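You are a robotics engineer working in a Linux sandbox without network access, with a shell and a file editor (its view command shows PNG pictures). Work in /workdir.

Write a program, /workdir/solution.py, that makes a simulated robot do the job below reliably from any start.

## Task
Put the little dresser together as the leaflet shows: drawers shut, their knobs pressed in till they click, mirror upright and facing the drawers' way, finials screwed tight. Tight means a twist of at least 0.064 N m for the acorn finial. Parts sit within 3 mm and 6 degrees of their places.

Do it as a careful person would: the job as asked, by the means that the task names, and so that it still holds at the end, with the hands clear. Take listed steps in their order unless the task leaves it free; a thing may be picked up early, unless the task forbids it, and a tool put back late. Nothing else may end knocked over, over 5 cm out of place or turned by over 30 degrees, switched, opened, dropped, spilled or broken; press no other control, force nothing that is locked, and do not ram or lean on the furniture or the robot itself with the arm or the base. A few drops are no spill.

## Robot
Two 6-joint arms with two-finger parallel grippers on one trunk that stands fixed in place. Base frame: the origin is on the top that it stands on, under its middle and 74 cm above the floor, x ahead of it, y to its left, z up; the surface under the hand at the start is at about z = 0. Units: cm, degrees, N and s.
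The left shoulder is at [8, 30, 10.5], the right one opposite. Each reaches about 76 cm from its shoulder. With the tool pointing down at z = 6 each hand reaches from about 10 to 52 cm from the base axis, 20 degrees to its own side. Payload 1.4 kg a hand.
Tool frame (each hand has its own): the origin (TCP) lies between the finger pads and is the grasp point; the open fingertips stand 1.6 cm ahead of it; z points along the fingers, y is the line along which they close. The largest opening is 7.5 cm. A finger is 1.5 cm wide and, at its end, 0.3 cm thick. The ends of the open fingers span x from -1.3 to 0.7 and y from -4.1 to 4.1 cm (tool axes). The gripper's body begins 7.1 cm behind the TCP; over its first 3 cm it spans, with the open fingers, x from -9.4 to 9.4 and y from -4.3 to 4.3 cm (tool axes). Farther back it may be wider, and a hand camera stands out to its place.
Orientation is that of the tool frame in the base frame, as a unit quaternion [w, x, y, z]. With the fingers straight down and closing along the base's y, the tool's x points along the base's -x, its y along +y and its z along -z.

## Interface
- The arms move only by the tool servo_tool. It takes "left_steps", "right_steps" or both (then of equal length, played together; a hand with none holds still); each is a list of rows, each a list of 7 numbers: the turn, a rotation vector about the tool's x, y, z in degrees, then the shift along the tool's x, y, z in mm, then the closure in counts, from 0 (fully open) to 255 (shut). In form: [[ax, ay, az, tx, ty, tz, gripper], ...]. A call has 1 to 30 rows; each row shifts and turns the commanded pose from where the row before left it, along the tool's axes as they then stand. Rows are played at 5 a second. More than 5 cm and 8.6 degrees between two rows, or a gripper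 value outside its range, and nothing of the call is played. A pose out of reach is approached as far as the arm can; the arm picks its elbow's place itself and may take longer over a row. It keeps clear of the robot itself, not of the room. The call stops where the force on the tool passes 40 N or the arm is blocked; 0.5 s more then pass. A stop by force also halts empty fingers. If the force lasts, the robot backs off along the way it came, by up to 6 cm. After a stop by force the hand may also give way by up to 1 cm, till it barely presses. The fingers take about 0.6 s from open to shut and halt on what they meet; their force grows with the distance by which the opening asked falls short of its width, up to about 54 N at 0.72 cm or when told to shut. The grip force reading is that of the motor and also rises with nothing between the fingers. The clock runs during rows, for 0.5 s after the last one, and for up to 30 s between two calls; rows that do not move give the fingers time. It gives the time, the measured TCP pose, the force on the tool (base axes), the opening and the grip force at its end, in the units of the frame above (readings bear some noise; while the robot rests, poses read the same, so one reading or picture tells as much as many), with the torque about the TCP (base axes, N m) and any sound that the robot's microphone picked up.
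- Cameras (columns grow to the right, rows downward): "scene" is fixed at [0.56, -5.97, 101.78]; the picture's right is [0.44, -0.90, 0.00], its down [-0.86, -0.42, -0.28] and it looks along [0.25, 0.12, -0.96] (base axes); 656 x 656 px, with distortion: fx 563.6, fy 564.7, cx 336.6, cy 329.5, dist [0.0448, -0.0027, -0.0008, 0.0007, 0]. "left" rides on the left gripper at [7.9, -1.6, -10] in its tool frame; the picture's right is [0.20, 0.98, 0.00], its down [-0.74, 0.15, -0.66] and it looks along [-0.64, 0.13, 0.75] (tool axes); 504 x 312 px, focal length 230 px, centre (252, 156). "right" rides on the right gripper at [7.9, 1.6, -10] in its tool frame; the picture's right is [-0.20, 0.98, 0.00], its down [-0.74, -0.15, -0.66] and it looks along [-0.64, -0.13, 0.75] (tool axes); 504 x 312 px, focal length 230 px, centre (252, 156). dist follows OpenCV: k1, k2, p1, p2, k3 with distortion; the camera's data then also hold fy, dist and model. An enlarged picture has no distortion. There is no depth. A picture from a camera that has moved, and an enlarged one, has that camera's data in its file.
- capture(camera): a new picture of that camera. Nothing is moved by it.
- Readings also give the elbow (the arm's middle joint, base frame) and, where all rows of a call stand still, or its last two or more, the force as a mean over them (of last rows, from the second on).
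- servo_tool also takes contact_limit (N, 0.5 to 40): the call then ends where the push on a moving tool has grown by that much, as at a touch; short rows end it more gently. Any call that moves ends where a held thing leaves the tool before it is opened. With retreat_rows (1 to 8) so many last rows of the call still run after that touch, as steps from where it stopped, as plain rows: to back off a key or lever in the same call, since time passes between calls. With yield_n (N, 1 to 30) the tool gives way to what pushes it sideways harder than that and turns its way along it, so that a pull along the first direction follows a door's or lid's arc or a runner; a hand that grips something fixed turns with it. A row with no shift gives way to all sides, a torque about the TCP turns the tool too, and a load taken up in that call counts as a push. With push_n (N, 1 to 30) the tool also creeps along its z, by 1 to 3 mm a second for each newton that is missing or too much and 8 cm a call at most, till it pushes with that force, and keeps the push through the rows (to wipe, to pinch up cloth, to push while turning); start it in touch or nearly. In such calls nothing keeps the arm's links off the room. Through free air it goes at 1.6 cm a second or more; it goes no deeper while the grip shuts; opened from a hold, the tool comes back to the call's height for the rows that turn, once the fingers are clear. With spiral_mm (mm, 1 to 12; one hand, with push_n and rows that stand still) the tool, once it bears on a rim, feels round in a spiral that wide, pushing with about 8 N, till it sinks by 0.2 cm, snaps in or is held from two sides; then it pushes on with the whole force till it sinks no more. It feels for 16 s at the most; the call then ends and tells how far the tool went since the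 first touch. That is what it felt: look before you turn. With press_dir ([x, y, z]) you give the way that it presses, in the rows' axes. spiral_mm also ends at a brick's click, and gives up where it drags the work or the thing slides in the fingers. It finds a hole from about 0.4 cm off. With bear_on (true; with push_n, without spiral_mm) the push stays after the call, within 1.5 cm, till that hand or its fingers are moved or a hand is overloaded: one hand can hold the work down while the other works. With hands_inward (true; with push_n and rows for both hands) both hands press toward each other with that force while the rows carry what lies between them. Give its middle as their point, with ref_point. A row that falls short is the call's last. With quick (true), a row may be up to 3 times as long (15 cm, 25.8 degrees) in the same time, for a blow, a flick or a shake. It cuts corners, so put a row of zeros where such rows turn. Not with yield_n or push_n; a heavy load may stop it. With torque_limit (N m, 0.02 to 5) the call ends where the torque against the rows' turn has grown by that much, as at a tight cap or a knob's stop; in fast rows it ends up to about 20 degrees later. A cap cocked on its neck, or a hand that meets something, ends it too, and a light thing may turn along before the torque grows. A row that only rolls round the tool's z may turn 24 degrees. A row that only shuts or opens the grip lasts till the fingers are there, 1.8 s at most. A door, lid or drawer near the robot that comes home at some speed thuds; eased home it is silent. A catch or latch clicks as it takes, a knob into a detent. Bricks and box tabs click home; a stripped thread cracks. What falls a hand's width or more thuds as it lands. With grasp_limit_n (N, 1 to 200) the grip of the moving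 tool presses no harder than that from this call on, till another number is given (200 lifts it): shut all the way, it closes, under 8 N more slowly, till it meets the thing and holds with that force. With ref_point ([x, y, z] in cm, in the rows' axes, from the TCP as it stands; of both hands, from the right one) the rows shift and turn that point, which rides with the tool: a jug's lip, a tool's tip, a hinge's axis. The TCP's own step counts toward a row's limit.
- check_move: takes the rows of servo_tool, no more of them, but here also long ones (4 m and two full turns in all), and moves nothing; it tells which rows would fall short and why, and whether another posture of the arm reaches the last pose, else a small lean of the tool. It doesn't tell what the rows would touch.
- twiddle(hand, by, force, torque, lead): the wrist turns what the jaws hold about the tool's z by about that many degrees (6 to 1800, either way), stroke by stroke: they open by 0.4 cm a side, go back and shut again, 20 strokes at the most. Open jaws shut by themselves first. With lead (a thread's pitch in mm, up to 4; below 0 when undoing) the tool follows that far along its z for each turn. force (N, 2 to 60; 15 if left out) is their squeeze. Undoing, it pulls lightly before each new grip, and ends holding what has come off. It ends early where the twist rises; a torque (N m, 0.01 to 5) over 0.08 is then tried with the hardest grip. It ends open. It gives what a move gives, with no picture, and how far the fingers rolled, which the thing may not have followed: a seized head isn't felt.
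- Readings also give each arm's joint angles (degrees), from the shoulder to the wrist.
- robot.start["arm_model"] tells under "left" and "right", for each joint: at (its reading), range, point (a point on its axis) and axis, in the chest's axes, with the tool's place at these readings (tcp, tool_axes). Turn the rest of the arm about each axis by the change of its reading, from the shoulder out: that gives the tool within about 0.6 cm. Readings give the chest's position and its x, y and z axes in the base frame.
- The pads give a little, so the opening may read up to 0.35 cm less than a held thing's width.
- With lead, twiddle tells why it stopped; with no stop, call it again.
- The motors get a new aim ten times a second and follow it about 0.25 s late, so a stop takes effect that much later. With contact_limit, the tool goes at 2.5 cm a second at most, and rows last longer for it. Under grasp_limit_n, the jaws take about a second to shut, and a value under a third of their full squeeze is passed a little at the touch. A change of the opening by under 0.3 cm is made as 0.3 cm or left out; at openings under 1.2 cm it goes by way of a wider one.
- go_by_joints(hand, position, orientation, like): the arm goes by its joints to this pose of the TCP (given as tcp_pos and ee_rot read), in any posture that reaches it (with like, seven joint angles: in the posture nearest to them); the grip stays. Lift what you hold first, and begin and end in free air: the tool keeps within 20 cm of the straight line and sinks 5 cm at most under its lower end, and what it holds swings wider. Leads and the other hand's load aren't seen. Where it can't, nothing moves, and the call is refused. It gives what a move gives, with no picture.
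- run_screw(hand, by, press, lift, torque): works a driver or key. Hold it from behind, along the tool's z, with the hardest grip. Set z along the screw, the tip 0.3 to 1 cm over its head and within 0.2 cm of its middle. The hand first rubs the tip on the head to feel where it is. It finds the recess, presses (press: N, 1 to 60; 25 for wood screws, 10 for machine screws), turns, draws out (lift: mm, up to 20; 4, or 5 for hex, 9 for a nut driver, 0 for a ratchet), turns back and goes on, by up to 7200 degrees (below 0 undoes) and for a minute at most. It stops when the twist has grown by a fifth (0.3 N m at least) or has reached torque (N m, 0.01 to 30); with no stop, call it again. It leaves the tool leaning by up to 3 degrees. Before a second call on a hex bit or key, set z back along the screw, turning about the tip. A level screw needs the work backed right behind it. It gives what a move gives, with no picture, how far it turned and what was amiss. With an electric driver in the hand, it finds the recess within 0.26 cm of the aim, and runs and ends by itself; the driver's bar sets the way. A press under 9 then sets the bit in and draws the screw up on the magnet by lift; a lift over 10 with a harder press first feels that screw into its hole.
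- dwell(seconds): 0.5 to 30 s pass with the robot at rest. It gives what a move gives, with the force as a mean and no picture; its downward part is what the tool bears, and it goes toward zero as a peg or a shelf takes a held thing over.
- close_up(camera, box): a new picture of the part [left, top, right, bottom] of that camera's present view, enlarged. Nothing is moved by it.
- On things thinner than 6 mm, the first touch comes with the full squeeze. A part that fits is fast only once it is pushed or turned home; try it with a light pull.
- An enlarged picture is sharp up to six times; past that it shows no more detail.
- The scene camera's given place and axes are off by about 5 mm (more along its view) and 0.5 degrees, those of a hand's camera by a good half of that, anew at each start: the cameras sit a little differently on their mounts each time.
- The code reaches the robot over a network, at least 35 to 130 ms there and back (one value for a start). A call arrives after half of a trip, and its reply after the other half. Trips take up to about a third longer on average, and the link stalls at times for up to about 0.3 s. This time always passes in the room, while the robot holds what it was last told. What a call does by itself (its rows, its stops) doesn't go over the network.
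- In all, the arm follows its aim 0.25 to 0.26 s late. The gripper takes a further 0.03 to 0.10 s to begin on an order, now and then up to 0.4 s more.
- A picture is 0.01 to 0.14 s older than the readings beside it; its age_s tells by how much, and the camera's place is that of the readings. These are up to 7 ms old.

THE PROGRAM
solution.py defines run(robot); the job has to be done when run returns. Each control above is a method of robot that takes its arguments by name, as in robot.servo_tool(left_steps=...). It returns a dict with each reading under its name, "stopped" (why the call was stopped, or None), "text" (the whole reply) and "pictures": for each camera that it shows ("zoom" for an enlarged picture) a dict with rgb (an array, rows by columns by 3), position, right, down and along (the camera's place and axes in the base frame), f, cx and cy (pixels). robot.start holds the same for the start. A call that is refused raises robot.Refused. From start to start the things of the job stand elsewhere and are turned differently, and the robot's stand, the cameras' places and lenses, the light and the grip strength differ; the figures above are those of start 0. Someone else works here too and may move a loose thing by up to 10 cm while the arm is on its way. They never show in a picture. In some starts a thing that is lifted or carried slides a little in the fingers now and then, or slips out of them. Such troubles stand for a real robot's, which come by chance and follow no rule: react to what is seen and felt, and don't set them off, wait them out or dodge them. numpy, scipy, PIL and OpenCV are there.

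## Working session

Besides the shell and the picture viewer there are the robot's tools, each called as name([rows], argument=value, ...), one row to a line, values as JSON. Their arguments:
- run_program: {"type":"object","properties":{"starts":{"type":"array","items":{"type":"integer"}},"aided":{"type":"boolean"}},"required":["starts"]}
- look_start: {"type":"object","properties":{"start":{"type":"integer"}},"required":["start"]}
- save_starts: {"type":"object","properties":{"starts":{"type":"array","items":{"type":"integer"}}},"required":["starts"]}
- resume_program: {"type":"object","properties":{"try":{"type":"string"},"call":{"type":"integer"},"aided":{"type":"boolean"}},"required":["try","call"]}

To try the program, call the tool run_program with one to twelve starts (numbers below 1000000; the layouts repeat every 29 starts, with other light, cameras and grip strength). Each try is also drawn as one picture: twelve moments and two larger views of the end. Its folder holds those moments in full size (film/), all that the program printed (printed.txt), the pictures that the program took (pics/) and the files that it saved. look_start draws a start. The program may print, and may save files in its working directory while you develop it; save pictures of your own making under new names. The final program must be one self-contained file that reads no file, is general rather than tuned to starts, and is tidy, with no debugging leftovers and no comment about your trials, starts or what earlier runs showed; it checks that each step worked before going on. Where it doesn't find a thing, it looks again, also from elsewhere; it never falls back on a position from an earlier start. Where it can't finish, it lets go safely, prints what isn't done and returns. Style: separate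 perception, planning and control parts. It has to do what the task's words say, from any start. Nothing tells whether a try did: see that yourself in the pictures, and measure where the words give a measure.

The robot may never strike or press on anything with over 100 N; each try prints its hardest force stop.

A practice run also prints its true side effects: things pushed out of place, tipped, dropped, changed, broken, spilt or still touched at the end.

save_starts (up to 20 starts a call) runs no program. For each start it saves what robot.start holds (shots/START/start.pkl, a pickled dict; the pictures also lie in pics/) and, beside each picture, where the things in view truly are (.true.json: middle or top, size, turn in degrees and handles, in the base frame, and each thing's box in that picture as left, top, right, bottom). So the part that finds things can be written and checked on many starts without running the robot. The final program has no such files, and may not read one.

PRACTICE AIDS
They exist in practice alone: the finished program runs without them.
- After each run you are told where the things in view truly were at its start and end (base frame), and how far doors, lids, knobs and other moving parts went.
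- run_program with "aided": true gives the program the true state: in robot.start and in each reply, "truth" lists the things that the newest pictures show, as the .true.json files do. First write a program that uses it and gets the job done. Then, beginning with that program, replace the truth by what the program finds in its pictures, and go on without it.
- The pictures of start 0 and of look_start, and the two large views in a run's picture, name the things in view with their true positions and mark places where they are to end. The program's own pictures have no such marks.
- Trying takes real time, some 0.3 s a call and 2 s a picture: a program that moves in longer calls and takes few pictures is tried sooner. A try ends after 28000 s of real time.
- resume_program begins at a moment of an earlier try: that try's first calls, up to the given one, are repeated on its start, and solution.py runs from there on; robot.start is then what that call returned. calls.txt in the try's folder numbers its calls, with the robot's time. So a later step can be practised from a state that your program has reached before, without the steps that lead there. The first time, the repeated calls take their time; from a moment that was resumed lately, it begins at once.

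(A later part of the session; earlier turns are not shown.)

View /workdir/dev/m.png

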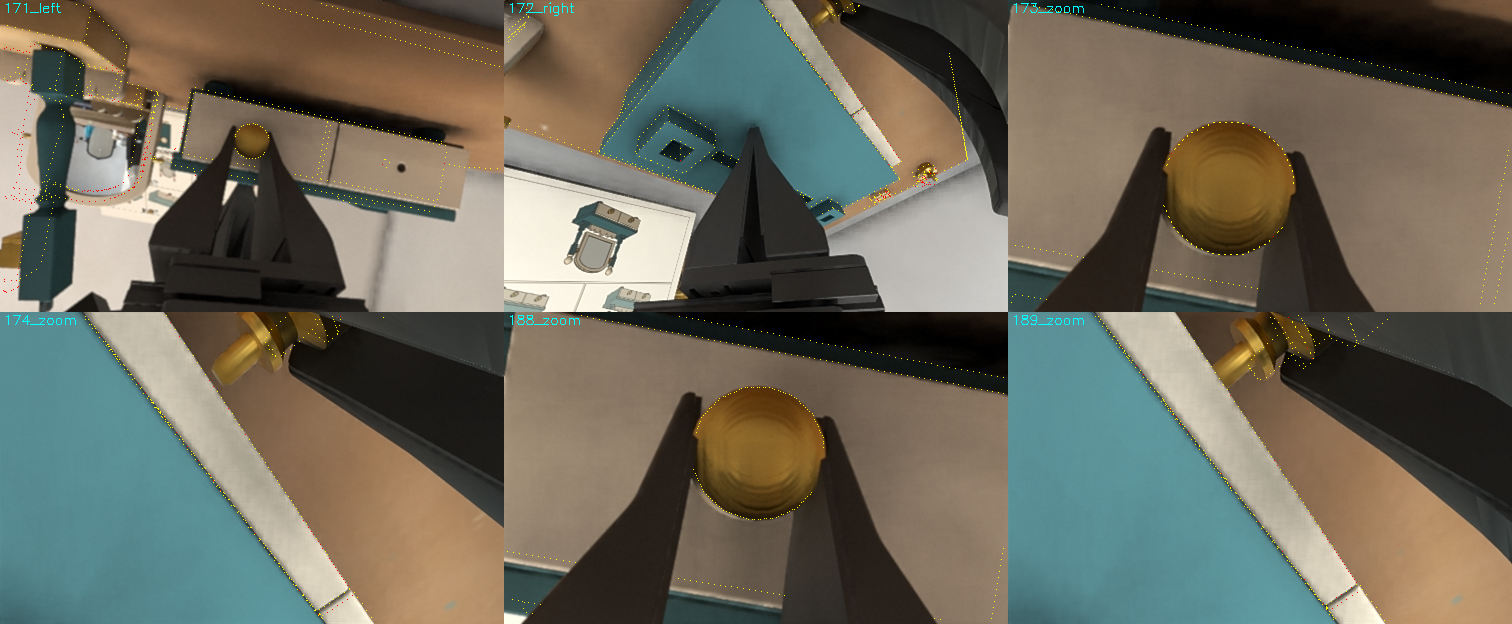

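```bash
cd /workdir; wc -l src/*.py; ls dev runs | head -120
```

```text
    15 src/00_head.py
   179 src/10_geom.py
    95 src/20_shapes.py
   107 src/25_kit.py
   385 src/30_vision.py
   200 src/35_bench.py
   314 src/40_plan.py
   224 src/45_planner.py
   328 src/50_control.py
   221 src/55_skills.py
   134 src/60_job.py
  2202 total
dev:
D.json
ba.py
ba2.py
base.py
build.py
e1.py
e2.py
e3.py
ed.py
harness.py
j0.pkl
j16.pkl
kin.py
lg.sh
lib.py
m.png
m2.png
mk.sh
mock.py
models0.py
mont.py
ov.py
showbrace.py
skip.py
src_old
t1.py
t10.py
t11.py
t12.py
t13.py
t14.py
t15.py
t16.py
t17.py
t18.py
t19.py
t2.py
t20.py
t21.py
t22.py
t23.py
t3.py
t4.py
t5.py
t6.py
t7.py
t8.py
t9.py
x1.py
x2.py
x3.py
x4.py
y1.py

runs:
002_start1
003_start0
004_start19
005_start0
006_start19
007_start0
007_start17
007_start19
008_start0
008_start16
009_start0
009_start16
010_start0
010_start16
011_start0
012_start0
012_start7
013_start0
014_start0
015_start0
016_start0
017_start0
018_start0
018_start13
018_start5
019_start0
019_start13
019_start5
020_start0
021_start0
022_start0
022_start5
023_start0
023_start17
023_start5
024_start0
024_start17
024_start5
```

```bash
cd /workdir; cat src/00_head.py src/10_geom.py src/20_shapes.py src/25_kit.py
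```

```text
"""Assembles the little dresser with two arms.

The file has five parts: geometry (shapes of the kit and of the robot), perception (fitting those shapes to
pictures), planning (kinematics, clearances, paths), control (moving a soft arm exactly) and the job itself.
Lengths are in cm and angles in degrees unless a name says otherwise. Poses are 4 x 4 matrices.
"""
import contextlib
import itertools
import re

import cv2
import numpy as np
from scipy.linalg import block_diag
from scipy.spatial.transform import Rotation


# ======================================================================================================
# Geometry: poses and shapes
# ======================================================================================================

EX, EY, EZ = np.eye(3)


def unit(v):
    v = np.asarray(v, float)
    return v / np.maximum(np.linalg.norm(v, axis=-1, keepdims=True), 1e-12)


def norm(v):
    return float(np.linalg.norm(v))


def wrap(angle):
    return (angle + 180.0) % 360.0 - 180.0


def rotation(vector):
    """Rotation matrix of a rotation vector in radians."""
    return cv2.Rodrigues(np.asarray(vector, float))[0]


def rotvec(matrix):
    """Rotation vector, in radians, of a rotation matrix."""
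    return Rotation.from_matrix(matrix[:3, :3]).as_rotvec()


def pose(position=(0, 0, 0), axes=None):
    result = np.eye(4)
    result[:3, 3] = position
    if axes is not None:
        result[:3, :3] = axes
    return result


def shift(x=0.0, y=0.0, z=0.0):
    return pose((x, y, z))


def turn(axis, degrees):
    return pose(axes=rotation(unit(axis) * np.radians(degrees)))


def turn_about(point, axis, degrees):
    return pose(point) @ turn(axis, degrees) @ pose(-np.asarray(point, float))


def flat(x, y, z, yaw):
    return shift(x, y, z) @ turn(EZ, yaw)


def inverse(frame):
    return pose(-frame[:3, :3].T @ frame[:3, 3], frame[:3, :3].T)


def apply(frame, points):
    return np.asarray(points, float) @ frame[:3, :3].T + frame[:3, 3]


def yaw_of(frame):
    return float(np.degrees(np.arctan2(frame[1, 0], frame[0, 0])))


def angle_between(a, b):
    return float(np.degrees(np.arccos(np.clip(unit(a) @ unit(b), -1, 1))))


def difference(a, b):
    """Shift and rotation vector (radians) that lead from pose a to pose b, in a's axes."""
    step = inverse(a) @ b
    return np.r_[step[:3, 3], rotvec(step)]


def displaced(frame, step):
    return frame @ pose(step[:3], rotation(step[3:]))


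def distance(a, b):
    """How far apart two poses are, in cm and in degrees."""
    step = difference(a, b)
    return norm(step[:3]), float(np.degrees(norm(step[3:])))


def blend(a, b, share):
    return displaced(a, difference(a, b) * share)


TEAL, CREAM, WOOD, BRASS, FELT, STEEL, GLASS, DARK, CORK, UNKNOWN = range(10)


class Solid:
    """A convex piece spanned by two rings of corners."""

    def __init__(self, ring_a, ring_b, material, smooth=False):
        a, b = np.asarray(ring_a, float), np.asarray(ring_b, float)
        self.corners, self.material = np.vstack([a, b]), material
        middle = self.corners.mean(0)
        a_next, b_next = np.roll(a, -1, 0), np.roll(b, -1, 0)
        caps = [np.cross(r - r.mean(0), np.roll(r, -1, 0) - r.mean(0)).sum(0) for r in (a, b)]
        normals = unit(np.vstack([np.cross(b_next - a, b - a_next), caps]))
        on_face = np.vstack([(a + b + a_next + b_next) / 4, a.mean(0), b.mean(0)])
        normals *= np.sign(np.sum(normals * (on_face - middle), 1))[:, None]
        self.planes = np.c_[normals, np.sum(normals * on_face, 1)]
        sides, count = normals[:-2], len(a)
        self.edges = np.stack([np.vstack([a, b, a]), np.vstack([a_next, b_next, b]),
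                               np.vstack([sides, sides, sides]),
                               np.vstack([[normals[-2]] * count, [normals[-1]] * count, np.roll(sides, 1, 0)])], 1)
        self.creased = np.full(3 * count, not smooth)


def prism(outline, axis, start, end, material):
    """A convex outline drawn out along the axis 0, 1 or 2."""
    return [Solid(*(np.insert(np.asarray(outline, float), axis, level, 1) for level in (start, end)), material)]


def box(xs, ys, zs, material):
    return prism([(xs[0], ys[0]), (xs[1], ys[0]), (xs[1], ys[1]), (xs[0], ys[1])], 2, zs[0], zs[1], material)


def walls(outer_x, outer_y, inner_x, inner_y, zs, material):
    """A block with a rectangular hole through it."""
    return (box((outer_x[0], inner_x[0]), outer_y, zs, material) + box((inner_x[1], outer_x[1]), outer_y, zs, material)
            + box(inner_x, (outer_y[0], inner_y[0]), zs, material) + box(inner_x, (inner_y[1], outer_y[1]), zs, material))


def lathe(profile, material, frame=np.eye(4), sides=16, smooth=False):
    """A turned piece from pairs of radius and height along the frame's z. A smooth one shows its silhouette only."""
    angles = np.arange(sides) * 2 * np.pi / sides
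    circle = np.c_[np.cos(angles), np.sin(angles)] * (1 + (np.pi / sides) ** 2 / 3)
    rings = [apply(frame, np.c_[circle * radius, np.full(sides, height)]) for radius, height in profile]
    return [Solid(rings[i], rings[i + 1], material, smooth) for i in range(len(rings) - 1)
            if profile[i][1] != profile[i + 1][1]]


def span(half, middle=0.0):
    return middle - half, middle + half


class Shape:
    """A set of convex pieces, laid out for casting rays and for finding edges."""

    def __init__(self, solids):
        self.solids = solids
        self.corners = np.vstack([s.corners for s in solids])
        self.edges = np.vstack([s.edges for s in solids])
        self.creased = np.concatenate([s.creased for s in solids])
        self.materials = np.array([s.material for s in solids])
        self.planes = np.tile([0.0, 0.0, 0.0, 1e3], (len(solids), max(len(s.planes) for s in solids), 1))
        for planes, solid in zip(self.planes, solids):
            planes[:len(solid.planes)] = solid.planes
        self.low = np.array([s.corners.min(0) for s in solids])
        self.high = np.array([s.corners.max(0) for s in solids])
        self.middle = (self.low.min(0) + self.high.max(0)) / 2
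        self.radius = float(np.linalg.norm(self.corners - self.middle, axis=1).max())

    def cast(self, origin, rays):
        """Distance along each unit ray to the first hit, with that face's material and normal."""
        depth, material, normal = np.full(len(rays), np.inf), np.full(len(rays), UNKNOWN), np.zeros((len(rays), 3))
        offset = self.middle - origin
        near = np.flatnonzero(offset @ offset - np.maximum(rays @ offset, 0) ** 2 < self.radius ** 2)
        centres, radii = (self.low + self.high) / 2 - origin, np.linalg.norm(self.high - self.low, axis=1) / 2
        ray, piece = np.nonzero(np.sum(centres ** 2, 1) - (rays[near] @ centres.T) ** 2 < radii ** 2)
        if not len(ray):
            return depth, material, normal
        ray = near[ray]
        slope = np.einsum('pkc,pc->pk', self.planes[piece, :, :3], rays[ray])
        reach = (self.planes[:, :, 3] - self.planes[:, :, :3] @ origin)[piece] / np.where(np.abs(slope) < 1e-9, 1e-9, slope)
        entries = np.where(slope <= -1e-9, reach, -np.inf)
        face, entry = entries.argmax(1), entries.max(1)
        hits = np.flatnonzero((entry < np.where(slope > -1e-9, reach, np.inf).min(1)) & (entry > 0))
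        hits = hits[np.argsort(-entry[hits])]
        depth[ray[hits]], material[ray[hits]] = entry[hits], self.materials[piece[hits]]
        normal[ray[hits]] = self.planes[piece[hits], face[hits], :3]
        return depth, material, normal



# Every part has x to the side, y to the back and z up as it sits in the dresser; knobs have z along their pin.

def chest_shape():
    depth, body = span(5.635), (-5.635, 5.31)
    pieces = walls(span(7.9), depth, span(6.055), span(0.45, 2.07), (6.6, 7.4), TEAL) + box(span(11.39), depth, (6.08, 6.6), TEAL)
    pieces += box(span(10.99), body, (1.21, 1.92), TEAL) + box(span(10.99), (4.8, 5.31), (1.92, 6.08), TEAL)
    for xs in ((-10.99, -10.215), span(0.385), (10.215, 10.99)):
        pieces += box(xs, body, (1.92, 6.08), TEAL)
    for x, xs in ((-8.8, (-11.39, -7.9)), (8.8, (7.9, 11.39))):
        hole = span(0.627, x), span(0.627, 2.07)
        pieces += walls(xs, depth, *hole, (6.6, 7.4), TEAL) + walls(span(1.48, x), span(1.48, 2.07), *hole, (7.4, 8.59), TEAL)
    return Shape(pieces)


def drawer_shape():
    pieces = box(span(5.19), (-0.99, 0), span(2.31), CREAM)
    for side in (-1, 1):
        wall = np.array([(4.33, 0), (4.83, 0), (4.83, 9.29), (4.655, 9.63), (4.33, 9.63)]) * (side, 1)
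        pieces += prism(wall, 2, -1.97, 1.92, WOOD)
    pieces += box(span(4.33), (0, 0.5), (-1.97, 1.92), WOOD) + box(span(4.33), (9.12, 9.63), (-1.97, 1.57), WOOD)
    pieces += box(span(4.33), (0.5, 9.12), (-1.97, -1.48), FELT)
    return Shape(pieces + lathe([(0.325, 0), (0.325, 4e-3)], DARK, shift(0, -0.99, 0.1) @ turn(EX, 90), 12))


def knob_shape():
    return Shape(lathe([(0.45, -2.28), (1.0, -2.01), (1.0, -1.01), (0.48, -0.71), (0.46, -0.39), (0.66, -0.2), (0.66, 0),
                        (0.27, 0), (0.27, 0.73), (0.18, 0.88)], BRASS))


def rail_shape():
    pieces, angles = [], np.linspace(0, np.pi, 9)
    for start, end, top in ((-6.0, -4.02, 3.0), (-4.02, -1.56, 3.2), (-1.56, 1.56, 3.5), (1.56, 4.02, 3.2), (4.02, 6.0, 3.0)):
        arc = np.c_[(start + end) / 2 + (end - start) / 2 * np.cos(angles), 1.83 + (top - 1.83) * np.sin(angles)]
        pieces += prism(np.vstack([[(end, 0)], arc, [(start, 0)]]), 1, -0.4, 0.4, CREAM)
    return Shape(pieces)


def post_shape():
    pieces = box(span(0.6), span(0.6), (0, 2.03), WOOD)
    for heights in ((2.03, 4.12), (10.25, 14.45)):
        pieces += box(span(0.79), span(0.79), heights, TEAL)
    pieces += lathe([(0.78, 4.12), (0.48, 4.63), (0.77, 5.42), (0.81, 5.73), (0.7, 7.09), (0.51, 9.3), (0.71, 9.64),
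                     (0.53, 9.99), (0.58, 10.25)], TEAL, sides=12, smooth=True)
    pieces += lathe([(0.3, 14.45), (0.3, 15.37), (0.2, 15.5)], STEEL, sides=12)
    pieces += box((0.79, 1.8), span(0.66), (11.25, 11.5), BRASS)
    for side in (-1, 1):
        cheek = np.array([(0.37, 11.5), (0.66, 11.5), (0.75, 12.85), (0.55, 12.85), (0.37, 12.45)]) * (side, 1)
        pieces += prism(cheek, 0, 0.79, 1.8, BRASS)
    return Shape(pieces)


def mirror_shape():
    def arch(inset):
        angles = np.linspace(0, np.pi, 15)
        top = np.c_[(6.7 - inset) * np.cos(angles), 10.15 + (14.4 - 10.15 - inset) * np.sin(angles)]
        return np.vstack([[(6.7 - inset, inset)], top, [(inset - 6.7, inset)]])

    outer, inner = arch(0), arch(1.18)
    pieces = prism(outer, 1, 0.19, 0.6, WOOD) + prism(inner, 1, -0.03, 0.19, GLASS)
    for i in range(len(outer)):
        pieces += prism([outer[i - 1], outer[i], inner[i], inner[i - 1]], 1, -0.58, 0.19, CREAM)
    for side in (-1, 1):
        pieces += lathe([(0.26, 6.7), (0.26, 7.9)], BRASS, shift(0, -0.04, 7.78) @ turn(EY, 90 * side), 12)
    return Shape(pieces)


def finial_shape():
    return Shape(lathe([(0.9, 0), (0.89, 0.13), (0.68, 0.6), (0.91, 1.23), (1.22, 1.59), (1.17, 2.41), (0.79, 3.01),
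                        (0.19, 3.4)], CREAM, smooth=True))


def board_shape():
    pieces = box(span(36.0), span(15.0), (0, 0.6), CORK) + box((14.95, 27.0), (-11.5, -7.5), (0.6, 2.38), WOOD)
    for side in (-1, 1):
        pieces += box(span(5.0, 23.5), (-2.5 + side * 0.51, -2.5 + side * 1.48), (0.6, 1.38), WOOD)
        pieces += box(span(5.0, 23.5), (5.5 + side * 0.67, 5.5 + side * 1.66), (0.6, 2.77), WOOD)
    for y in (0, 8):
        pieces += box(span(1.3, -31.5), span(1.6, y - 8.4), (0.6, 1.39), WOOD)
        for side in (-1, 1):
            pieces += box((side * 0.7 - 31.5, side * 0.95 - 31.5), span(1.52, y - 8.4), (1.39, 1.61), WOOD)
    return Shape(pieces)


def finger_shape(gap):
    """Both fingers and the gripper's body, in the tool's frame."""
    pieces = []
    for side in (-1, 1):
        rings = [[(front, side * (gap / 2 + inner), z), (front, side * (gap / 2 + outer), z),
                  (back, side * (gap / 2 + outer), z), (back, side * (gap / 2 + inner), z)]
                 for z, front, back, inner, outer in ((1.65, 0.5, -0.71, 0.02, 0.31), (-0.94, 0.58, -2.82, 0.06, 0.68),
                                                      (-5.73, 0.54, -6.72, 0.38, 2.69))]
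        pieces += [Solid(rings[0], rings[1], DARK), Solid(rings[1], rings[2], DARK)]
    return Shape(pieces + box((-9.4, 0.7), span(4.6), (-8.0, -4.9), UNKNOWN))


class Kind:
    """One sort of part.

    Holds are (point, closing axis, width, cost) in its frame; a turned part can be spun about its z to suit them.
    Attitudes are the poses in which it may lie, with its middle over the origin of a level top."""

    def __init__(self, name, shape, colour, holds=(), attitudes=(), turned=False, foot=None):
        self.name, self.shape, self.colour, self.turned = name, shape, colour, turned
        self.boxes = np.stack([shape.low, shape.high], 1)
        if foot is not None:
            self.boxes = np.vstack([self.boxes, [foot]])
        lattice = np.vstack([np.stack(np.meshgrid(*(np.linspace(a, b, int((b - a) / 1.5) + 2) for a, b in zip(*corners))),
                                      -1).reshape(-1, 3) for corners in self.boxes])
        if turned:
            lattice = shape.corners
        lattice = lattice[np.unique(np.round(lattice / 0.5), axis=0, return_index=True)[1]]
        self.beads = np.c_[lattice, np.zeros(len(lattice))]
        self.attitudes = [self._lying(attitude) for attitude in attitudes]
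        self.grips = [Grip(np.array(point, float), sign * axis, angle, depth, width, cost)
                      for point, axis, width, cost in holds for sign in ((1,) if turned else (1, -1))
                      for angle in range(0, 360, 5) for depth in (0.3, 0.7, 1.0, 1.25)]

    def _lying(self, attitude):
        middle = apply(attitude, self.shape.middle)
        return shift(-middle[0], -middle[1], -apply(attitude, self.beads[:, :3])[:, 2].min()) @ attitude


class Grip:
    """A pose of the tool in a part's frame. The hold's point lies between the pads, by depth ahead of the TCP."""

    def __init__(self, point, axis, angle, depth, width, cost):
        self.point, self.axis, self.width, self.cost = point, axis, width, cost + 0.5 * depth
        self.tool = pose(point, np.c_[np.cross(axis, -EZ), axis, -EZ]) @ turn(EY, angle) @ shift(0.3 - 0.3 * depth, 0, -depth)


UPRIGHT = np.eye(4)
BOARD = Kind('board', board_shape(), CORK)
CHEST = Kind('chest', chest_shape(), TEAL, [((x, 2.07, 8.35), axis, 2.96, 0) for x in (-8.8, 8.8) for axis in (EX, EY)],
             [UPRIGHT], foot=((-10.5, -5.0, 0), (10.5, 5.0, 1.22)))
DRAWER = Kind('drawer', drawer_shape(), FELT, [((0, -0.25, 0.7), EY, 1.5, 0)], [turn(EX, -1.6)])
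KNOB = Kind('knob', knob_shape(), BRASS, [((0, 0, -1.5), EY, 2.0, 0)], [turn(EX, 90)], turned=True)
RAIL = Kind('rail', rail_shape(), CREAM, [((0, 0, 2.6), EY, 0.8, 0)], [UPRIGHT, turn(EX, 90)])
POST = Kind('post', post_shape(), TEAL, [((0, 0, 11.6), EY, 1.58, 0), ((0, 0, 13.6), EY, 1.58, 0.1), ((0, 0, 13.7), EX, 1.58, 0.3)],
            [turn(EX, 90), turn(EX, -90), turn(EY, -90)])
MIRROR = Kind('mirror', mirror_shape(), CREAM, [((x, 0, 13.6 - 0.05 * x * x), EY, 1.18, 0.15 * abs(x)) for x in (0, -1.5, 1.5, -2.5, 2.5, -3.5, 3.5)],
              [turn(EX, 90), turn(EX, -90)])
FINIAL = Kind('finial', finial_shape(), CREAM, [((0, 0, 2.0), EY, 2.4, 0)], [turn(EX, 85), turn(EX, 122), UPRIGHT], turned=True)

BOARD_TOP, CHEST_TOP = 0.6, 7.4

# How the kit is laid out in the holders of its board, with the play that each holder leaves (cm, degrees).
KIT = [(DRAWER, shift(-20.5, y, 2.82) @ turn(EX, -1.6) @ shift(y=-4.3), (0.3, 0.3, 0.02), (0.2, 0.1, 1.5)) for y in (-7.1, 6.4)]
KIT += [(KNOB, shift(-31.5, y, 2.39) @ turn(EX, -90), (0.1, 0.02, 0.2), (1.0, 3.0, 0)) for y in (1.0, -7.0)]
KIT += [(RAIL, shift(23.5, -2.5, BOARD_TOP), (0.2, 0.08, 0.02), (3.0, 0.1, 0.7))]
KIT += [(POST, flat(x, -9.5, BOARD_TOP, yaw), (0.1, 0.1, 0.03), (4.0, 4.0, 3.0)) for x, yaw in ((17.5, 0), (24.5, 180))]
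KIT += [(MIRROR, shift(23.5, 5.5, BOARD_TOP), (0.2, 0.08, 0.02), (2.0, 0.1, 0.7))]


class Seat:
    """Where a part belongs on another one.

    It goes in along an axis, first touches at the point mouth (both in its own frame) and then has depth to go.
    Once in by catch, it has surely found the opening. In place, it has some play (cm, degrees) about that point.
    It is offered with a lean (a rotation vector in degrees) and shifted by an offset. With no offset given, it leans
    so that a corner leads: that corner is set well inside the opening and then drawn against its walls."""

    def __init__(self, part, base, local, axis, mouth, depth, catch, play, lean=(0, 0, 0), offset=None):
        self.part, self.base, self.local, self.depth, self.catch, self.play = part, base, local, depth, catch, play
        self.axis, self.mouth, self.lean = np.array(axis, float), np.array(mouth, float), np.array(lean, float)
        self.cornered, self._offset = offset is None and self.lean.any(), np.array(offset or (0, 0, 0), float)

    @property
    def offset(self):
        return 0.13 * np.sign(np.cross(self.lean, self.axis)) if self.cornered else self._offset

    def offered(self, short, share=1.0):
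        """The part's pose with its lean and a share of its offset."""
        return self.pose(short) @ pose(share * self.offset) @ turn_about(self.mouth, self.lean, norm(self.lean))

    def pose(self, short=0.0):
        """The part's pose when it still has so far to go."""
        return self.base.pose @ self.local @ pose(-short * self.axis)

    @property
    def way_in(self):
        return self.pose()[:3, :3] @ self.axis

    @property
    def entry(self):
        return apply(self.pose(self.depth), self.mouth)

    def landmarks(self, room=0.0):
        """Points round the part's leading end, just before it enters."""
        corners = self.part.shape.corners
        leading = corners[np.abs((corners - self.mouth) @ self.axis) < 0.3]
        leading = np.array(list(itertools.product(*zip(leading.min(0) - room, leading.max(0) + room))))
        return apply(self.pose(self.depth + 0.5), leading)

    def short(self):
        """How far the part still has to go."""
        return float((apply(self.pose(), self.mouth) - apply(self.part.pose, self.mouth)) @ self.way_in)

    def aside(self):
        """How far the part's leading end lies beside its line, as a vector."""
        return apply(self.part.pose, self.mouth) - apply(self.pose(self.short()), self.mouth)
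```

```bash
cd /workdir; cat src/30_vision.py
```

```text
# ======================================================================================================
# Perception: finding shapes in pictures and fitting their edges
# ======================================================================================================

# Looks of each material: log brightness beside the board's cork, log red over green, log blue over green.
LOOKS = np.array([(-0.1, -0.37, 0.02), (0.48, 0.09, -0.12), (0.21, 0.19, -0.29), (-0.1, 0.24, -0.72),
                  (-0.35, 0.55, 0.06), (0.3, 0.03, -0.03), (0.0, 0.0, 0.0), (-0.8, 0.02, -0.02),
                  (0.0, 0.26, -0.28), (0.24, 0.04, -0.03)], np.float32)
LOOK_SPREADS = np.array([(0.4, 0.12, 0.06), (0.2, 0.035, 0.045), (0.22, 0.04, 0.055), (0.4, 0.08, 0.16),
                         (0.3, 0.1, 0.07), (9, 9, 9), (9, 9, 9), (0.4, 0.05, 0.05),
                         (0.16, 0.04, 0.045), (0.3, 0.035, 0.04)], np.float32)


def twist_matrix(frame):
    """Turns a small step along and about a frame's axes into the step of the frame that it is given in."""
    result = np.zeros((6, 6))
    result[:3, :3] = result[3:, 3:] = frame[:3, :3]
    result[:3, 3:] = np.cross(frame[:3, 3], frame[:3, :3].T).T
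    return result


class Node:
    """A frame whose pose is estimated: a hand, a camera or a part. A child rides with its parent."""

    def __init__(self, name, local=np.eye(4), shape=None, parent=None):
        self.name, self.shape, self.parent = name, shape, parent
        self.local, self.cov = local.copy(), np.zeros((6, 6))

    @property
    def pose(self):
        return self.local if self.parent is None else self.parent.pose @ self.local

    def chain(self):
        return [self] + (self.parent.chain() if self.parent else [])

    def place(self, frame):
        self.local = frame.copy() if self.parent is None else inverse(self.parent.pose) @ frame

    def doubt(self, cm, degrees, about=None):
        """Sets how unsure the pose is, along and about the axes of a frame (by default its own)."""
        spread = np.r_[np.broadcast_to(cm, 3), np.radians(np.broadcast_to(degrees, 3))]
        root = (np.eye(6) if about is None else twist_matrix(inverse(self.pose) @ about)) * spread
        self.cov = root @ root.T


def camera_pose(picture):
    axes = np.c_[picture['right'], picture['down'], picture['along']]
    return pose(picture['position'], Rotation.from_matrix(axes).as_matrix())


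class View:
    """A picture with its lens. The camera's node has x to the right, y down and z along the view.

    Screens are spheres that may hide things: the robot's arms."""

    def __init__(self, picture, camera, screens=np.zeros((0, 4))):
        self.camera, self.screens, self.rgb = camera, screens, np.ascontiguousarray(picture['rgb'])
        self.focal = np.array([picture['f'], picture.get('fy', picture['f'])], float)
        self.centre = np.array([picture['cx'], picture['cy']], float) - 0.5
        if picture.get('dist') is not None:
            lens = np.array([[self.focal[0], 0, self.centre[0]], [0, self.focal[1], self.centre[1]], [0, 0, 1]])
            self.rgb = cv2.undistort(self.rgb, lens, np.asarray(picture['dist'], float))
        self.size = np.array(self.rgb.shape[1::-1])
        smooth = cv2.GaussianBlur(self.rgb.astype(np.float32), (0, 0), 0.7)
        logs = np.log(smooth + 12)
        self.looks = np.dstack([np.log(smooth @ np.float32([0.3, 0.59, 0.11]) + 20),
                                logs[..., 0] - logs[..., 1], logs[..., 2] - logs[..., 1]]).astype(np.float32)

    def project(self, points):
        """Pixels and depths of points in the base frame."""
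        local = apply(inverse(self.camera.pose), points)
        return local[..., :2] / np.maximum(local[..., 2:], 1e-3) * self.focal + self.centre, local[..., 2]

    def rays(self, pixels):
        plane = (np.asarray(pixels, float) - self.centre) / self.focal
        return unit(np.concatenate([plane, np.ones_like(plane[..., :1])], -1) @ self.camera.pose[:3, :3].T)

    def inside(self, pixels, border=0):
        return np.all((pixels >= border) & (pixels <= self.size - 1 - border), -1)

    def sample(self, pixels):
        pixels = np.asarray(pixels, np.float32)
        return cv2.remap(self.looks, pixels[..., 0], pixels[..., 1], cv2.INTER_LINEAR, borderMode=cv2.BORDER_REPLICATE)

    def likeness(self):
        """For each pixel, the chance of each material. The cork, where it shows, sets the exposure and the cast."""
        pixels = self.looks[::4, ::4].reshape(-1, 3)
        cork = pixels[np.abs(pixels[:, 1:] - LOOKS[CORK, 1:]).max(1) < 0.09]
        cast_of_light = np.median(cork, 0) - LOOKS[CORK] if len(cork) > 0.03 * len(pixels) else (4.85, 0, 0)
        offs = (self.looks[:, :, None] - np.float32(cast_of_light) - LOOKS) / LOOK_SPREADS
        chances = (1 + np.sum(offs ** 2, 3) / 5) ** -4 / np.sqrt(LOOK_SPREADS.prod(1))
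        return chances / (chances.sum(2, keepdims=True) + 0.01)


def cast(nodes, eye, rays):
    """What rays meet first among the nodes: distance, index of the node, material and normal."""
    depth, owner = np.full(len(rays), 1e3), np.full(len(rays), -1)
    material, normal = np.full(len(rays), UNKNOWN), np.zeros((len(rays), 3))
    for index, node in enumerate(nodes):
        frame = node.pose
        far, stuff, face = node.shape.cast(apply(inverse(frame), eye), rays @ frame[:3, :3])
        first = far < depth
        depth[first], owner[first], material[first] = far[first], index, stuff[first]
        normal[first] = face[first] @ frame[:3, :3].T
    return depth, owner, material, normal


def screened(spheres, eye, rays):
    """Distance along each ray to the first of the spheres that it passes through."""
    centres = spheres[:, :3] - eye
    along = rays @ centres.T
    inside = (np.sum(centres ** 2, 1) - along ** 2 < spheres[:, 3] ** 2) & (along > spheres[:, 3])
    return np.where(inside, along, 1e3).min(1, initial=1e3)


class Outline:
    """Points on the edges of one part that a view should show, with the change of looks across each."""

    def __init__(self, view, node, scene, spacing=4.0, most=300):
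        self.view, self.node = view, node
        frame, eye = node.pose, view.camera.pose[:3, 3]
        edges = node.shape.edges
        front = np.einsum('nkc,nc->nk', edges[:, 2:], apply(inverse(frame), eye) - edges[:, 0]) > 0
        rim = front[:, 0] != front[:, 1]
        crease = node.shape.creased & (np.sum(edges[:, 2] * edges[:, 3], 1) < 0.87) & front.all(1)
        ends = apply(frame, edges[:, :2])
        pixels, depths = view.project(ends)
        far = np.maximum(np.linalg.norm(ends.mean(1) - eye, axis=1), 8)
        lengths = np.where(depths.min(1) > 2, np.linalg.norm(pixels[:, 1] - pixels[:, 0], axis=1), 1e9)
        lengths = np.minimum(lengths, 1.5 * np.linalg.norm(ends[:, 1] - ends[:, 0], axis=1) * view.focal[0] / far)
        lengths *= (rim | crease) & (depths.max(1) > 2)
        total = np.r_[0, np.cumsum(lengths)]
        marks = np.arange(spacing / 2, total[-1], spacing)
        self.edge = np.searchsorted(total, marks) - 1
        self.share = (marks - total[self.edge]) / lengths[self.edge]
        self.points = edges[self.edge, 0] + self.share[:, None] * (edges[self.edge, 1] - edges[self.edge, 0])
        self.tangents = unit(edges[self.edge, 1] - edges[self.edge, 0])
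        self.change = self.known = np.zeros(len(marks))
        pixels, depths = view.project(apply(frame, self.points))
        self._keep(np.flatnonzero(view.inside(pixels, 3) & (depths > 2)), 3 * most)
        if len(self.points):
            self._keep(self._telling(scene, eye), most)
        self.anchor, self.normals = self.in_picture()

    def _keep(self, chosen, most):
        chosen = chosen[np.linspace(0, len(chosen) - 1, min(len(chosen), most)).astype(int)]
        for name in ('edge', 'share', 'points', 'tangents', 'change', 'known'):
            setattr(self, name, getattr(self, name)[chosen])

    def _telling(self, scene, eye):
        """Casts rays to both sides of each point and gives the points that are seen and whose sides differ."""
        world = apply(self.node.pose, self.points)
        pixels, normals = self.in_picture()
        offsets = np.array([-0.25, 0.25, -1.6, 1.6])
        rays = self.view.rays(pixels[None] + offsets[:, None, None] * normals[None]).reshape(-1, 3)
        depth, owner, material, normal = cast(scene, eye, rays)
        depth, owner, material = (a.reshape(4, -1) for a in (depth, owner, material))
        normal = normal.reshape(4, -1, 3)
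        far = np.linalg.norm(world - eye, axis=1)
        slack = 0.03 + 2.5 * far / self.view.focal[0]
        own = owner == scene.index(self.node)
        seen = (own[:2] & (np.abs(depth[:2] - far) < 3 * slack)).any(0) & (depth[:2] > far - 3 * slack).all(0)
        seen &= screened(self.view.screens, eye, rays[:len(far)]) > far
        jump = np.abs(depth[0] - depth[1]) > 2 * slack
        differs = jump | (material[0] != material[1]) | (np.sum(normal[0] * normal[1], 1) < 0.8)
        clear = (own[2:] | (depth[2:] > far - 4 * slack)).all(0)
        looks = LOOKS[material[2:]]
        looks[..., 0] += 0.45 * (np.clip(normal[2:, :, 2], -0.5, 1) - 1)
        self.change = looks[1] - looks[0]
        self.known = ~np.isin(material[2:], (UNKNOWN, GLASS, STEEL)).any(0)
        return np.flatnonzero(seen & differs & clear)

    def in_picture(self):
        """Pixels of the points and the unit normals of their edges."""
        frame = self.node.pose
        pixels = self.view.project(apply(frame, self.points))[0]
        along = unit(self.view.project(apply(frame, self.points + 0.01 * self.tangents))[0] - pixels)
        return pixels, np.c_[-along[:, 1], along[:, 0]]

    def strengths(self, reach):
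        """For steps from -reach to reach across each point, how well the picture agrees with the edge expected."""
        line = self.anchor[:, None] + np.arange(-reach - 1, reach + 2)[None, :, None] * self.normals[:, None]
        along = np.c_[self.normals[:, 1], -self.normals[:, 0]][:, None]
        profile = sum(self.view.sample(line + k * along) for k in (-1.5, 0, 1.5)) / 3
        slope, known = (profile[:, 2:] - profile[:, :-2]) / 2, self.known[:, None]
        tint, expected = self.change[:, None, 1:], self.change[:, None, 0]
        size = np.linalg.norm(tint, axis=2)
        hue = np.sum(slope[..., 1:] * tint, 2) / np.maximum(size, 1e-6)
        light = np.where(known & (np.abs(expected) > 0.3) & (slope[..., 0] * expected < 0), 0.35, 1) * np.abs(slope[..., 0])
        tinted = np.clip(hue / (0.04 * size + 1e-6), 0.15, 1) * np.hypot(light, np.maximum(hue, 0))
        plain = np.hypot(light, 0.6 * np.linalg.norm(slope[..., 1:], axis=2))
        return np.where(known & (size > 0.2), tinted, plain) * self.view.inside(line[:, 1:-1], 1)

    def peaks(self, reach):
        """Where the strengths peak (pixels off each point) and how far each peak is to be trusted."""
        strength = self.strengths(reach + 1)
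        left, mid, right = strength[:, :-2], strength[:, 1:-1], strength[:, 2:]
        peaks = np.where((mid > left) & (mid >= right), mid, 0)
        places = np.arange(-reach, reach + 1) + 0.5 * (left - right) / np.minimum(left - 2 * mid + right, -1e-9) * (peaks > 0)
        nearby = cv2.dilate(peaks, np.ones((1, 9)))
        return places, peaks ** 2 / (peaks ** 2 + 0.025 ** 2) * (0.4 + 0.6 * peaks / np.maximum(nearby, 1e-6))

    def search(self, reach):
        self.found, self.trust = self.peaks(reach)
        self.grain = 0.8 + 0.012 * self.view.focal[0] / np.median(self.view.project(apply(self.node.pose, self.points))[1])

    def misfit(self, width):
        """Distance (pixels) from each point to its likeliest edge, and the weight that it deserves."""
        moved = np.sum((self.view.project(apply(self.node.pose, self.points))[0] - self.anchor) * self.normals, 1)
        gaps = self.found - moved[:, None]
        weights = self.trust / (1 + (gaps / (width * self.grain)) ** 2) ** 2
        best = weights.argmax(1)[:, None]
        return np.take_along_axis(gaps, best, 1)[:, 0], np.take_along_axis(weights, best, 1)[:, 0]

    def jacobian(self, free):
        """Motion of each point across its edge for small steps of the free nodes."""
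        camera = self.view.camera.pose
        world = apply(self.node.pose, self.points)
        local = apply(inverse(camera), world)
        across = self.normals * self.view.focal / local[:, 2:]
        pull = np.c_[across, -np.sum(across * local[:, :2], 1) / local[:, 2]] @ camera[:3, :3].T
        result = np.zeros((len(world), 6 * len(free)))
        for index, node in enumerate(free):
            sign = (node in self.node.chain()) - (node in self.view.camera.chain())
            if sign:
                frame = node.pose
                result[:, 6 * index:6 * index + 6] = sign * np.c_[pull @ frame[:3, :3],
                                                                  np.cross(world - frame[:3, 3], pull) @ frame[:3, :3]]
        return result


class Fit:
    """Moves free nodes so that the edges of parts lie on the pictures' edges.

    Each node's covariance holds it near the pose that it had when the fit was set up."""

    def __init__(self, free, scene):
        self.free, self.scene = list(free), scene
        self.priors = [node.local.copy() for node in free]
        self.cov = block_diag(*[node.cov + 1e-9 * np.eye(6) for node in free])
        self.held = np.linalg.inv(self.cov)
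        self.outlines = []

    def undo(self):
        for node, prior in zip(self.free, self.priors):
            node.local = prior.copy()

    def cov_of(self, node):
        start = 6 * self.free.index(node)
        return self.cov[start:start + 6, start:start + 6]

    def _outlines(self, pairs, most):
        outlines = (Outline(view, node, self.scene, most=most if node in self.free else most // 2) for view, node in pairs)
        return [outline for outline in outlines if len(outline.points) > 5]

    def _step(self, step):
        for index, node in enumerate(self.free):
            node.local = displaced(node.local, step[6 * index:6 * index + 6])

    def hunt(self, pairs, nodes=None):
        """Tries many poses of some free nodes, as far off as their doubt allows, and goes to the best."""
        nodes = nodes or self.free
        random, reach = np.random.default_rng(0), 50
        root = np.linalg.cholesky(np.linalg.inv(self.held))
        root = root[:, np.repeat([node in nodes for node in self.free], 6)]
        for scale in (1.0, 0.35):
            outlines = self._outlines(pairs, 160)
            if not outlines:
                return
            motion = np.vstack([outline.jacobian(self.free) for outline in outlines]) @ root
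            _, sizes, axes = np.linalg.svd(motion / np.sqrt(len(motion)), full_matrices=False)
            if sizes[0] * scale < 1.2:
                return
            sizes, axes = sizes[sizes > 0.4], axes[sizes > 0.4]
            motion = (motion @ axes.T).astype(np.float32)
            trust = np.vstack([outline.peaks(reach)[1] for outline in outlines]).astype(np.float32)
            tries = np.vstack([np.zeros(len(sizes)), random.normal(0, 1.2 * scale, (2000, len(sizes)))])
            for blur in np.geomspace(np.clip(sizes[0] * scale / 5, 1, 4), 0.8, 7):
                table = cv2.GaussianBlur(trust, (25, 1), blur) * blur * 2.5
                table = np.pad(np.minimum(table, 1), ((0, 0), (1, 1)))
                places = np.clip(np.rint(tries.astype(np.float32) @ motion.T).astype(int) + reach + 1, 0, 2 * reach + 2)
                scores = table[np.arange(len(table)), places].mean(1) - 0.003 * np.sum(tries ** 2, 1)
                best = tries[np.argsort(-scores)[:25]]
                noise = random.normal(size=(600, len(sizes))) * np.minimum(0.6 * scale, 1.2 * blur / sizes)
                tries = np.vstack([best, np.tile(best, (24, 1)) + noise])
            self._step(root @ axes.T @ best[0])
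            if np.abs(motion @ best[0]).mean() < 3:
                return

    def refine(self, pairs, widths=(3.0, 1.8)):
        """Least squares on the nearest edges."""
        for widest in widths:
            self.outlines = self._outlines(pairs, 320)
            for outline in self.outlines:
                outline.search(10)
            for width in np.geomspace(widest, 1.0, 5):
                information = self.held.copy()
                pull = -self.held @ np.concatenate([difference(p, node.local) for p, node in zip(self.priors, self.free)])
                for outline in self.outlines:
                    gaps, weights = outline.misfit(width)
                    jacobian = outline.jacobian(self.free)
                    weighted = jacobian.T * weights / (2.0 * outline.grain) ** 2
                    information += weighted @ jacobian
                    pull += weighted @ gaps
                self._step(np.linalg.solve(information, pull))
        self.cov = np.linalg.inv(information)

    def evidence(self, node=None):
        """The share of a part's outline that was found in the pictures, and the number of points on it."""
        weights = [outline.misfit(2.0)[1] for outline in self.outlines if node in (None, outline.node)]
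        weights = np.concatenate(weights + [np.zeros(0)])
        return float(weights.sum() / max(len(weights), 1)), len(weights)


class ColourMap:
    """A view's materials, with what the known parts hide or explain."""

    STEP = 3

    def __init__(self, view, scene):
        self.view, self.chances = view, view.likeness()
        grid = np.stack(np.meshgrid(*(np.arange(1, size + 1, self.STEP) for size in view.size)), -1)
        eye, rays = view.camera.pose[:3, 3], view.rays(grid).reshape(-1, 3)
        depth, _, material, _ = cast(scene, eye, rays)
        depth = np.where(material == GLASS, 0, np.minimum(depth, screened(view.screens, eye, rays)))
        self.depth, self.material = depth.reshape(grid.shape[:2]), material.reshape(grid.shape[:2])

    def vote(self, points, materials):
        """The chance of the given material at each point, and whether the picture can tell."""
        pixels, depths = self.view.project(points)
        usable = self.view.inside(pixels) & (depths > 3)
        u, v = np.moveaxis(np.where(usable[..., None], np.rint(pixels), 0).astype(int), -1, 0)
        far = np.linalg.norm(points - self.view.camera.pose[:3, 3], axis=-1)
        cell = v // self.STEP, u // self.STEP
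        return self.chances[v, u, materials], usable & (self.depth[cell] > far - 1.5) & (self.material[cell] != materials)

    def samples(self, shape, frame, count):
        """Points that a shape at this pose shows, with their materials, and points just beside it."""
        eye, middle = self.view.camera.pose[:3, 3], apply(frame, shape.middle)
        ahead = unit(middle - eye)
        across = unit(np.cross(ahead, (0.3, 0.1, 0.9)))
        across = np.array([across, np.cross(ahead, across)])
        corners = apply(frame, shape.corners) - eye
        flat_corners = corners @ across.T / np.maximum(corners @ ahead, 3)[:, None]
        low, high = flat_corners.min(0), flat_corners.max(0)
        step = np.sqrt(np.prod(high - low)) / count
        grid = np.stack(np.meshgrid(*(np.arange(a - 2 * step, b + 2.5 * step, step) for a, b in zip(low, high))), -1)
        rays = unit(ahead + grid.reshape(-1, 2) @ across)
        depth, _, material, _ = cast([Node('', frame, shape)], eye, rays)
        hit = depth < 1e3
        beside = (cv2.dilate(hit.reshape(grid.shape[:2]).astype(np.uint8), np.ones((3, 3))).ravel() > 0) & ~hit
        nearest = cv2.erode(depth.reshape(grid.shape[:2]), np.ones((3, 3))).ravel()
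        hit &= ~np.isin(material, (GLASS, STEEL, DARK))
        return eye + rays[hit] * depth[hit, None], material[hit], eye + rays[beside] * nearest[beside, None]

    def match(self, shape, colour, frame, shifts, count):
        """How well the colours agree with the shape at a pose, for each of some shifts."""
        inner, materials, outer = self.samples(shape, frame, count)
        chance, usable = self.vote(inner + shifts[:, None], materials)
        score = np.sum(usable * (chance - 0.3), 1) / max(len(inner), 1)
        chance, usable = self.vote(outer + shifts[:, None], colour)
        return score - 0.6 * np.sum(usable * (chance - 0.2), 1) / max(len(outer), 1)


def likely_poses(maps, shape, colour, attitudes, spots, count=12, most=4):
    """The poses, each an attitude shifted to one of the spots, that the colours speak for most."""
    found, size = [], shape.radius
    if not len(spots):
        return []
    tiles = np.unique(np.floor(spots[:, :2] / max(8.0, size)), axis=0, return_inverse=True)[1].ravel()
    for tile in range(tiles.max() + 1):
        near = spots[tiles == tile]
        middle = near.mean(0)
        seeing = [m for m in maps if m.view.inside(m.view.project(middle)[0], -200) and m.view.project(middle)[1] > 3]
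        for attitude in attitudes if seeing else []:
            scores = sum(m.match(shape, colour, pose(middle) @ attitude, near - middle, count) for m in seeing)
            found.append((float(scores.max()), pose(near[scores.argmax()]) @ attitude))
    result = []
    for score, frame in sorted(found, key=lambda entry: -entry[0]):
        apart = [(norm(apply(frame, shape.middle) - apply(other, shape.middle)), distance(frame, other)[1]) for _, other in result]
        if len(result) < most and score > 0.1 and all(cm > 0.5 * size or degrees > 35 for cm, degrees in apart):
            result.append((score, frame))
    return result
```

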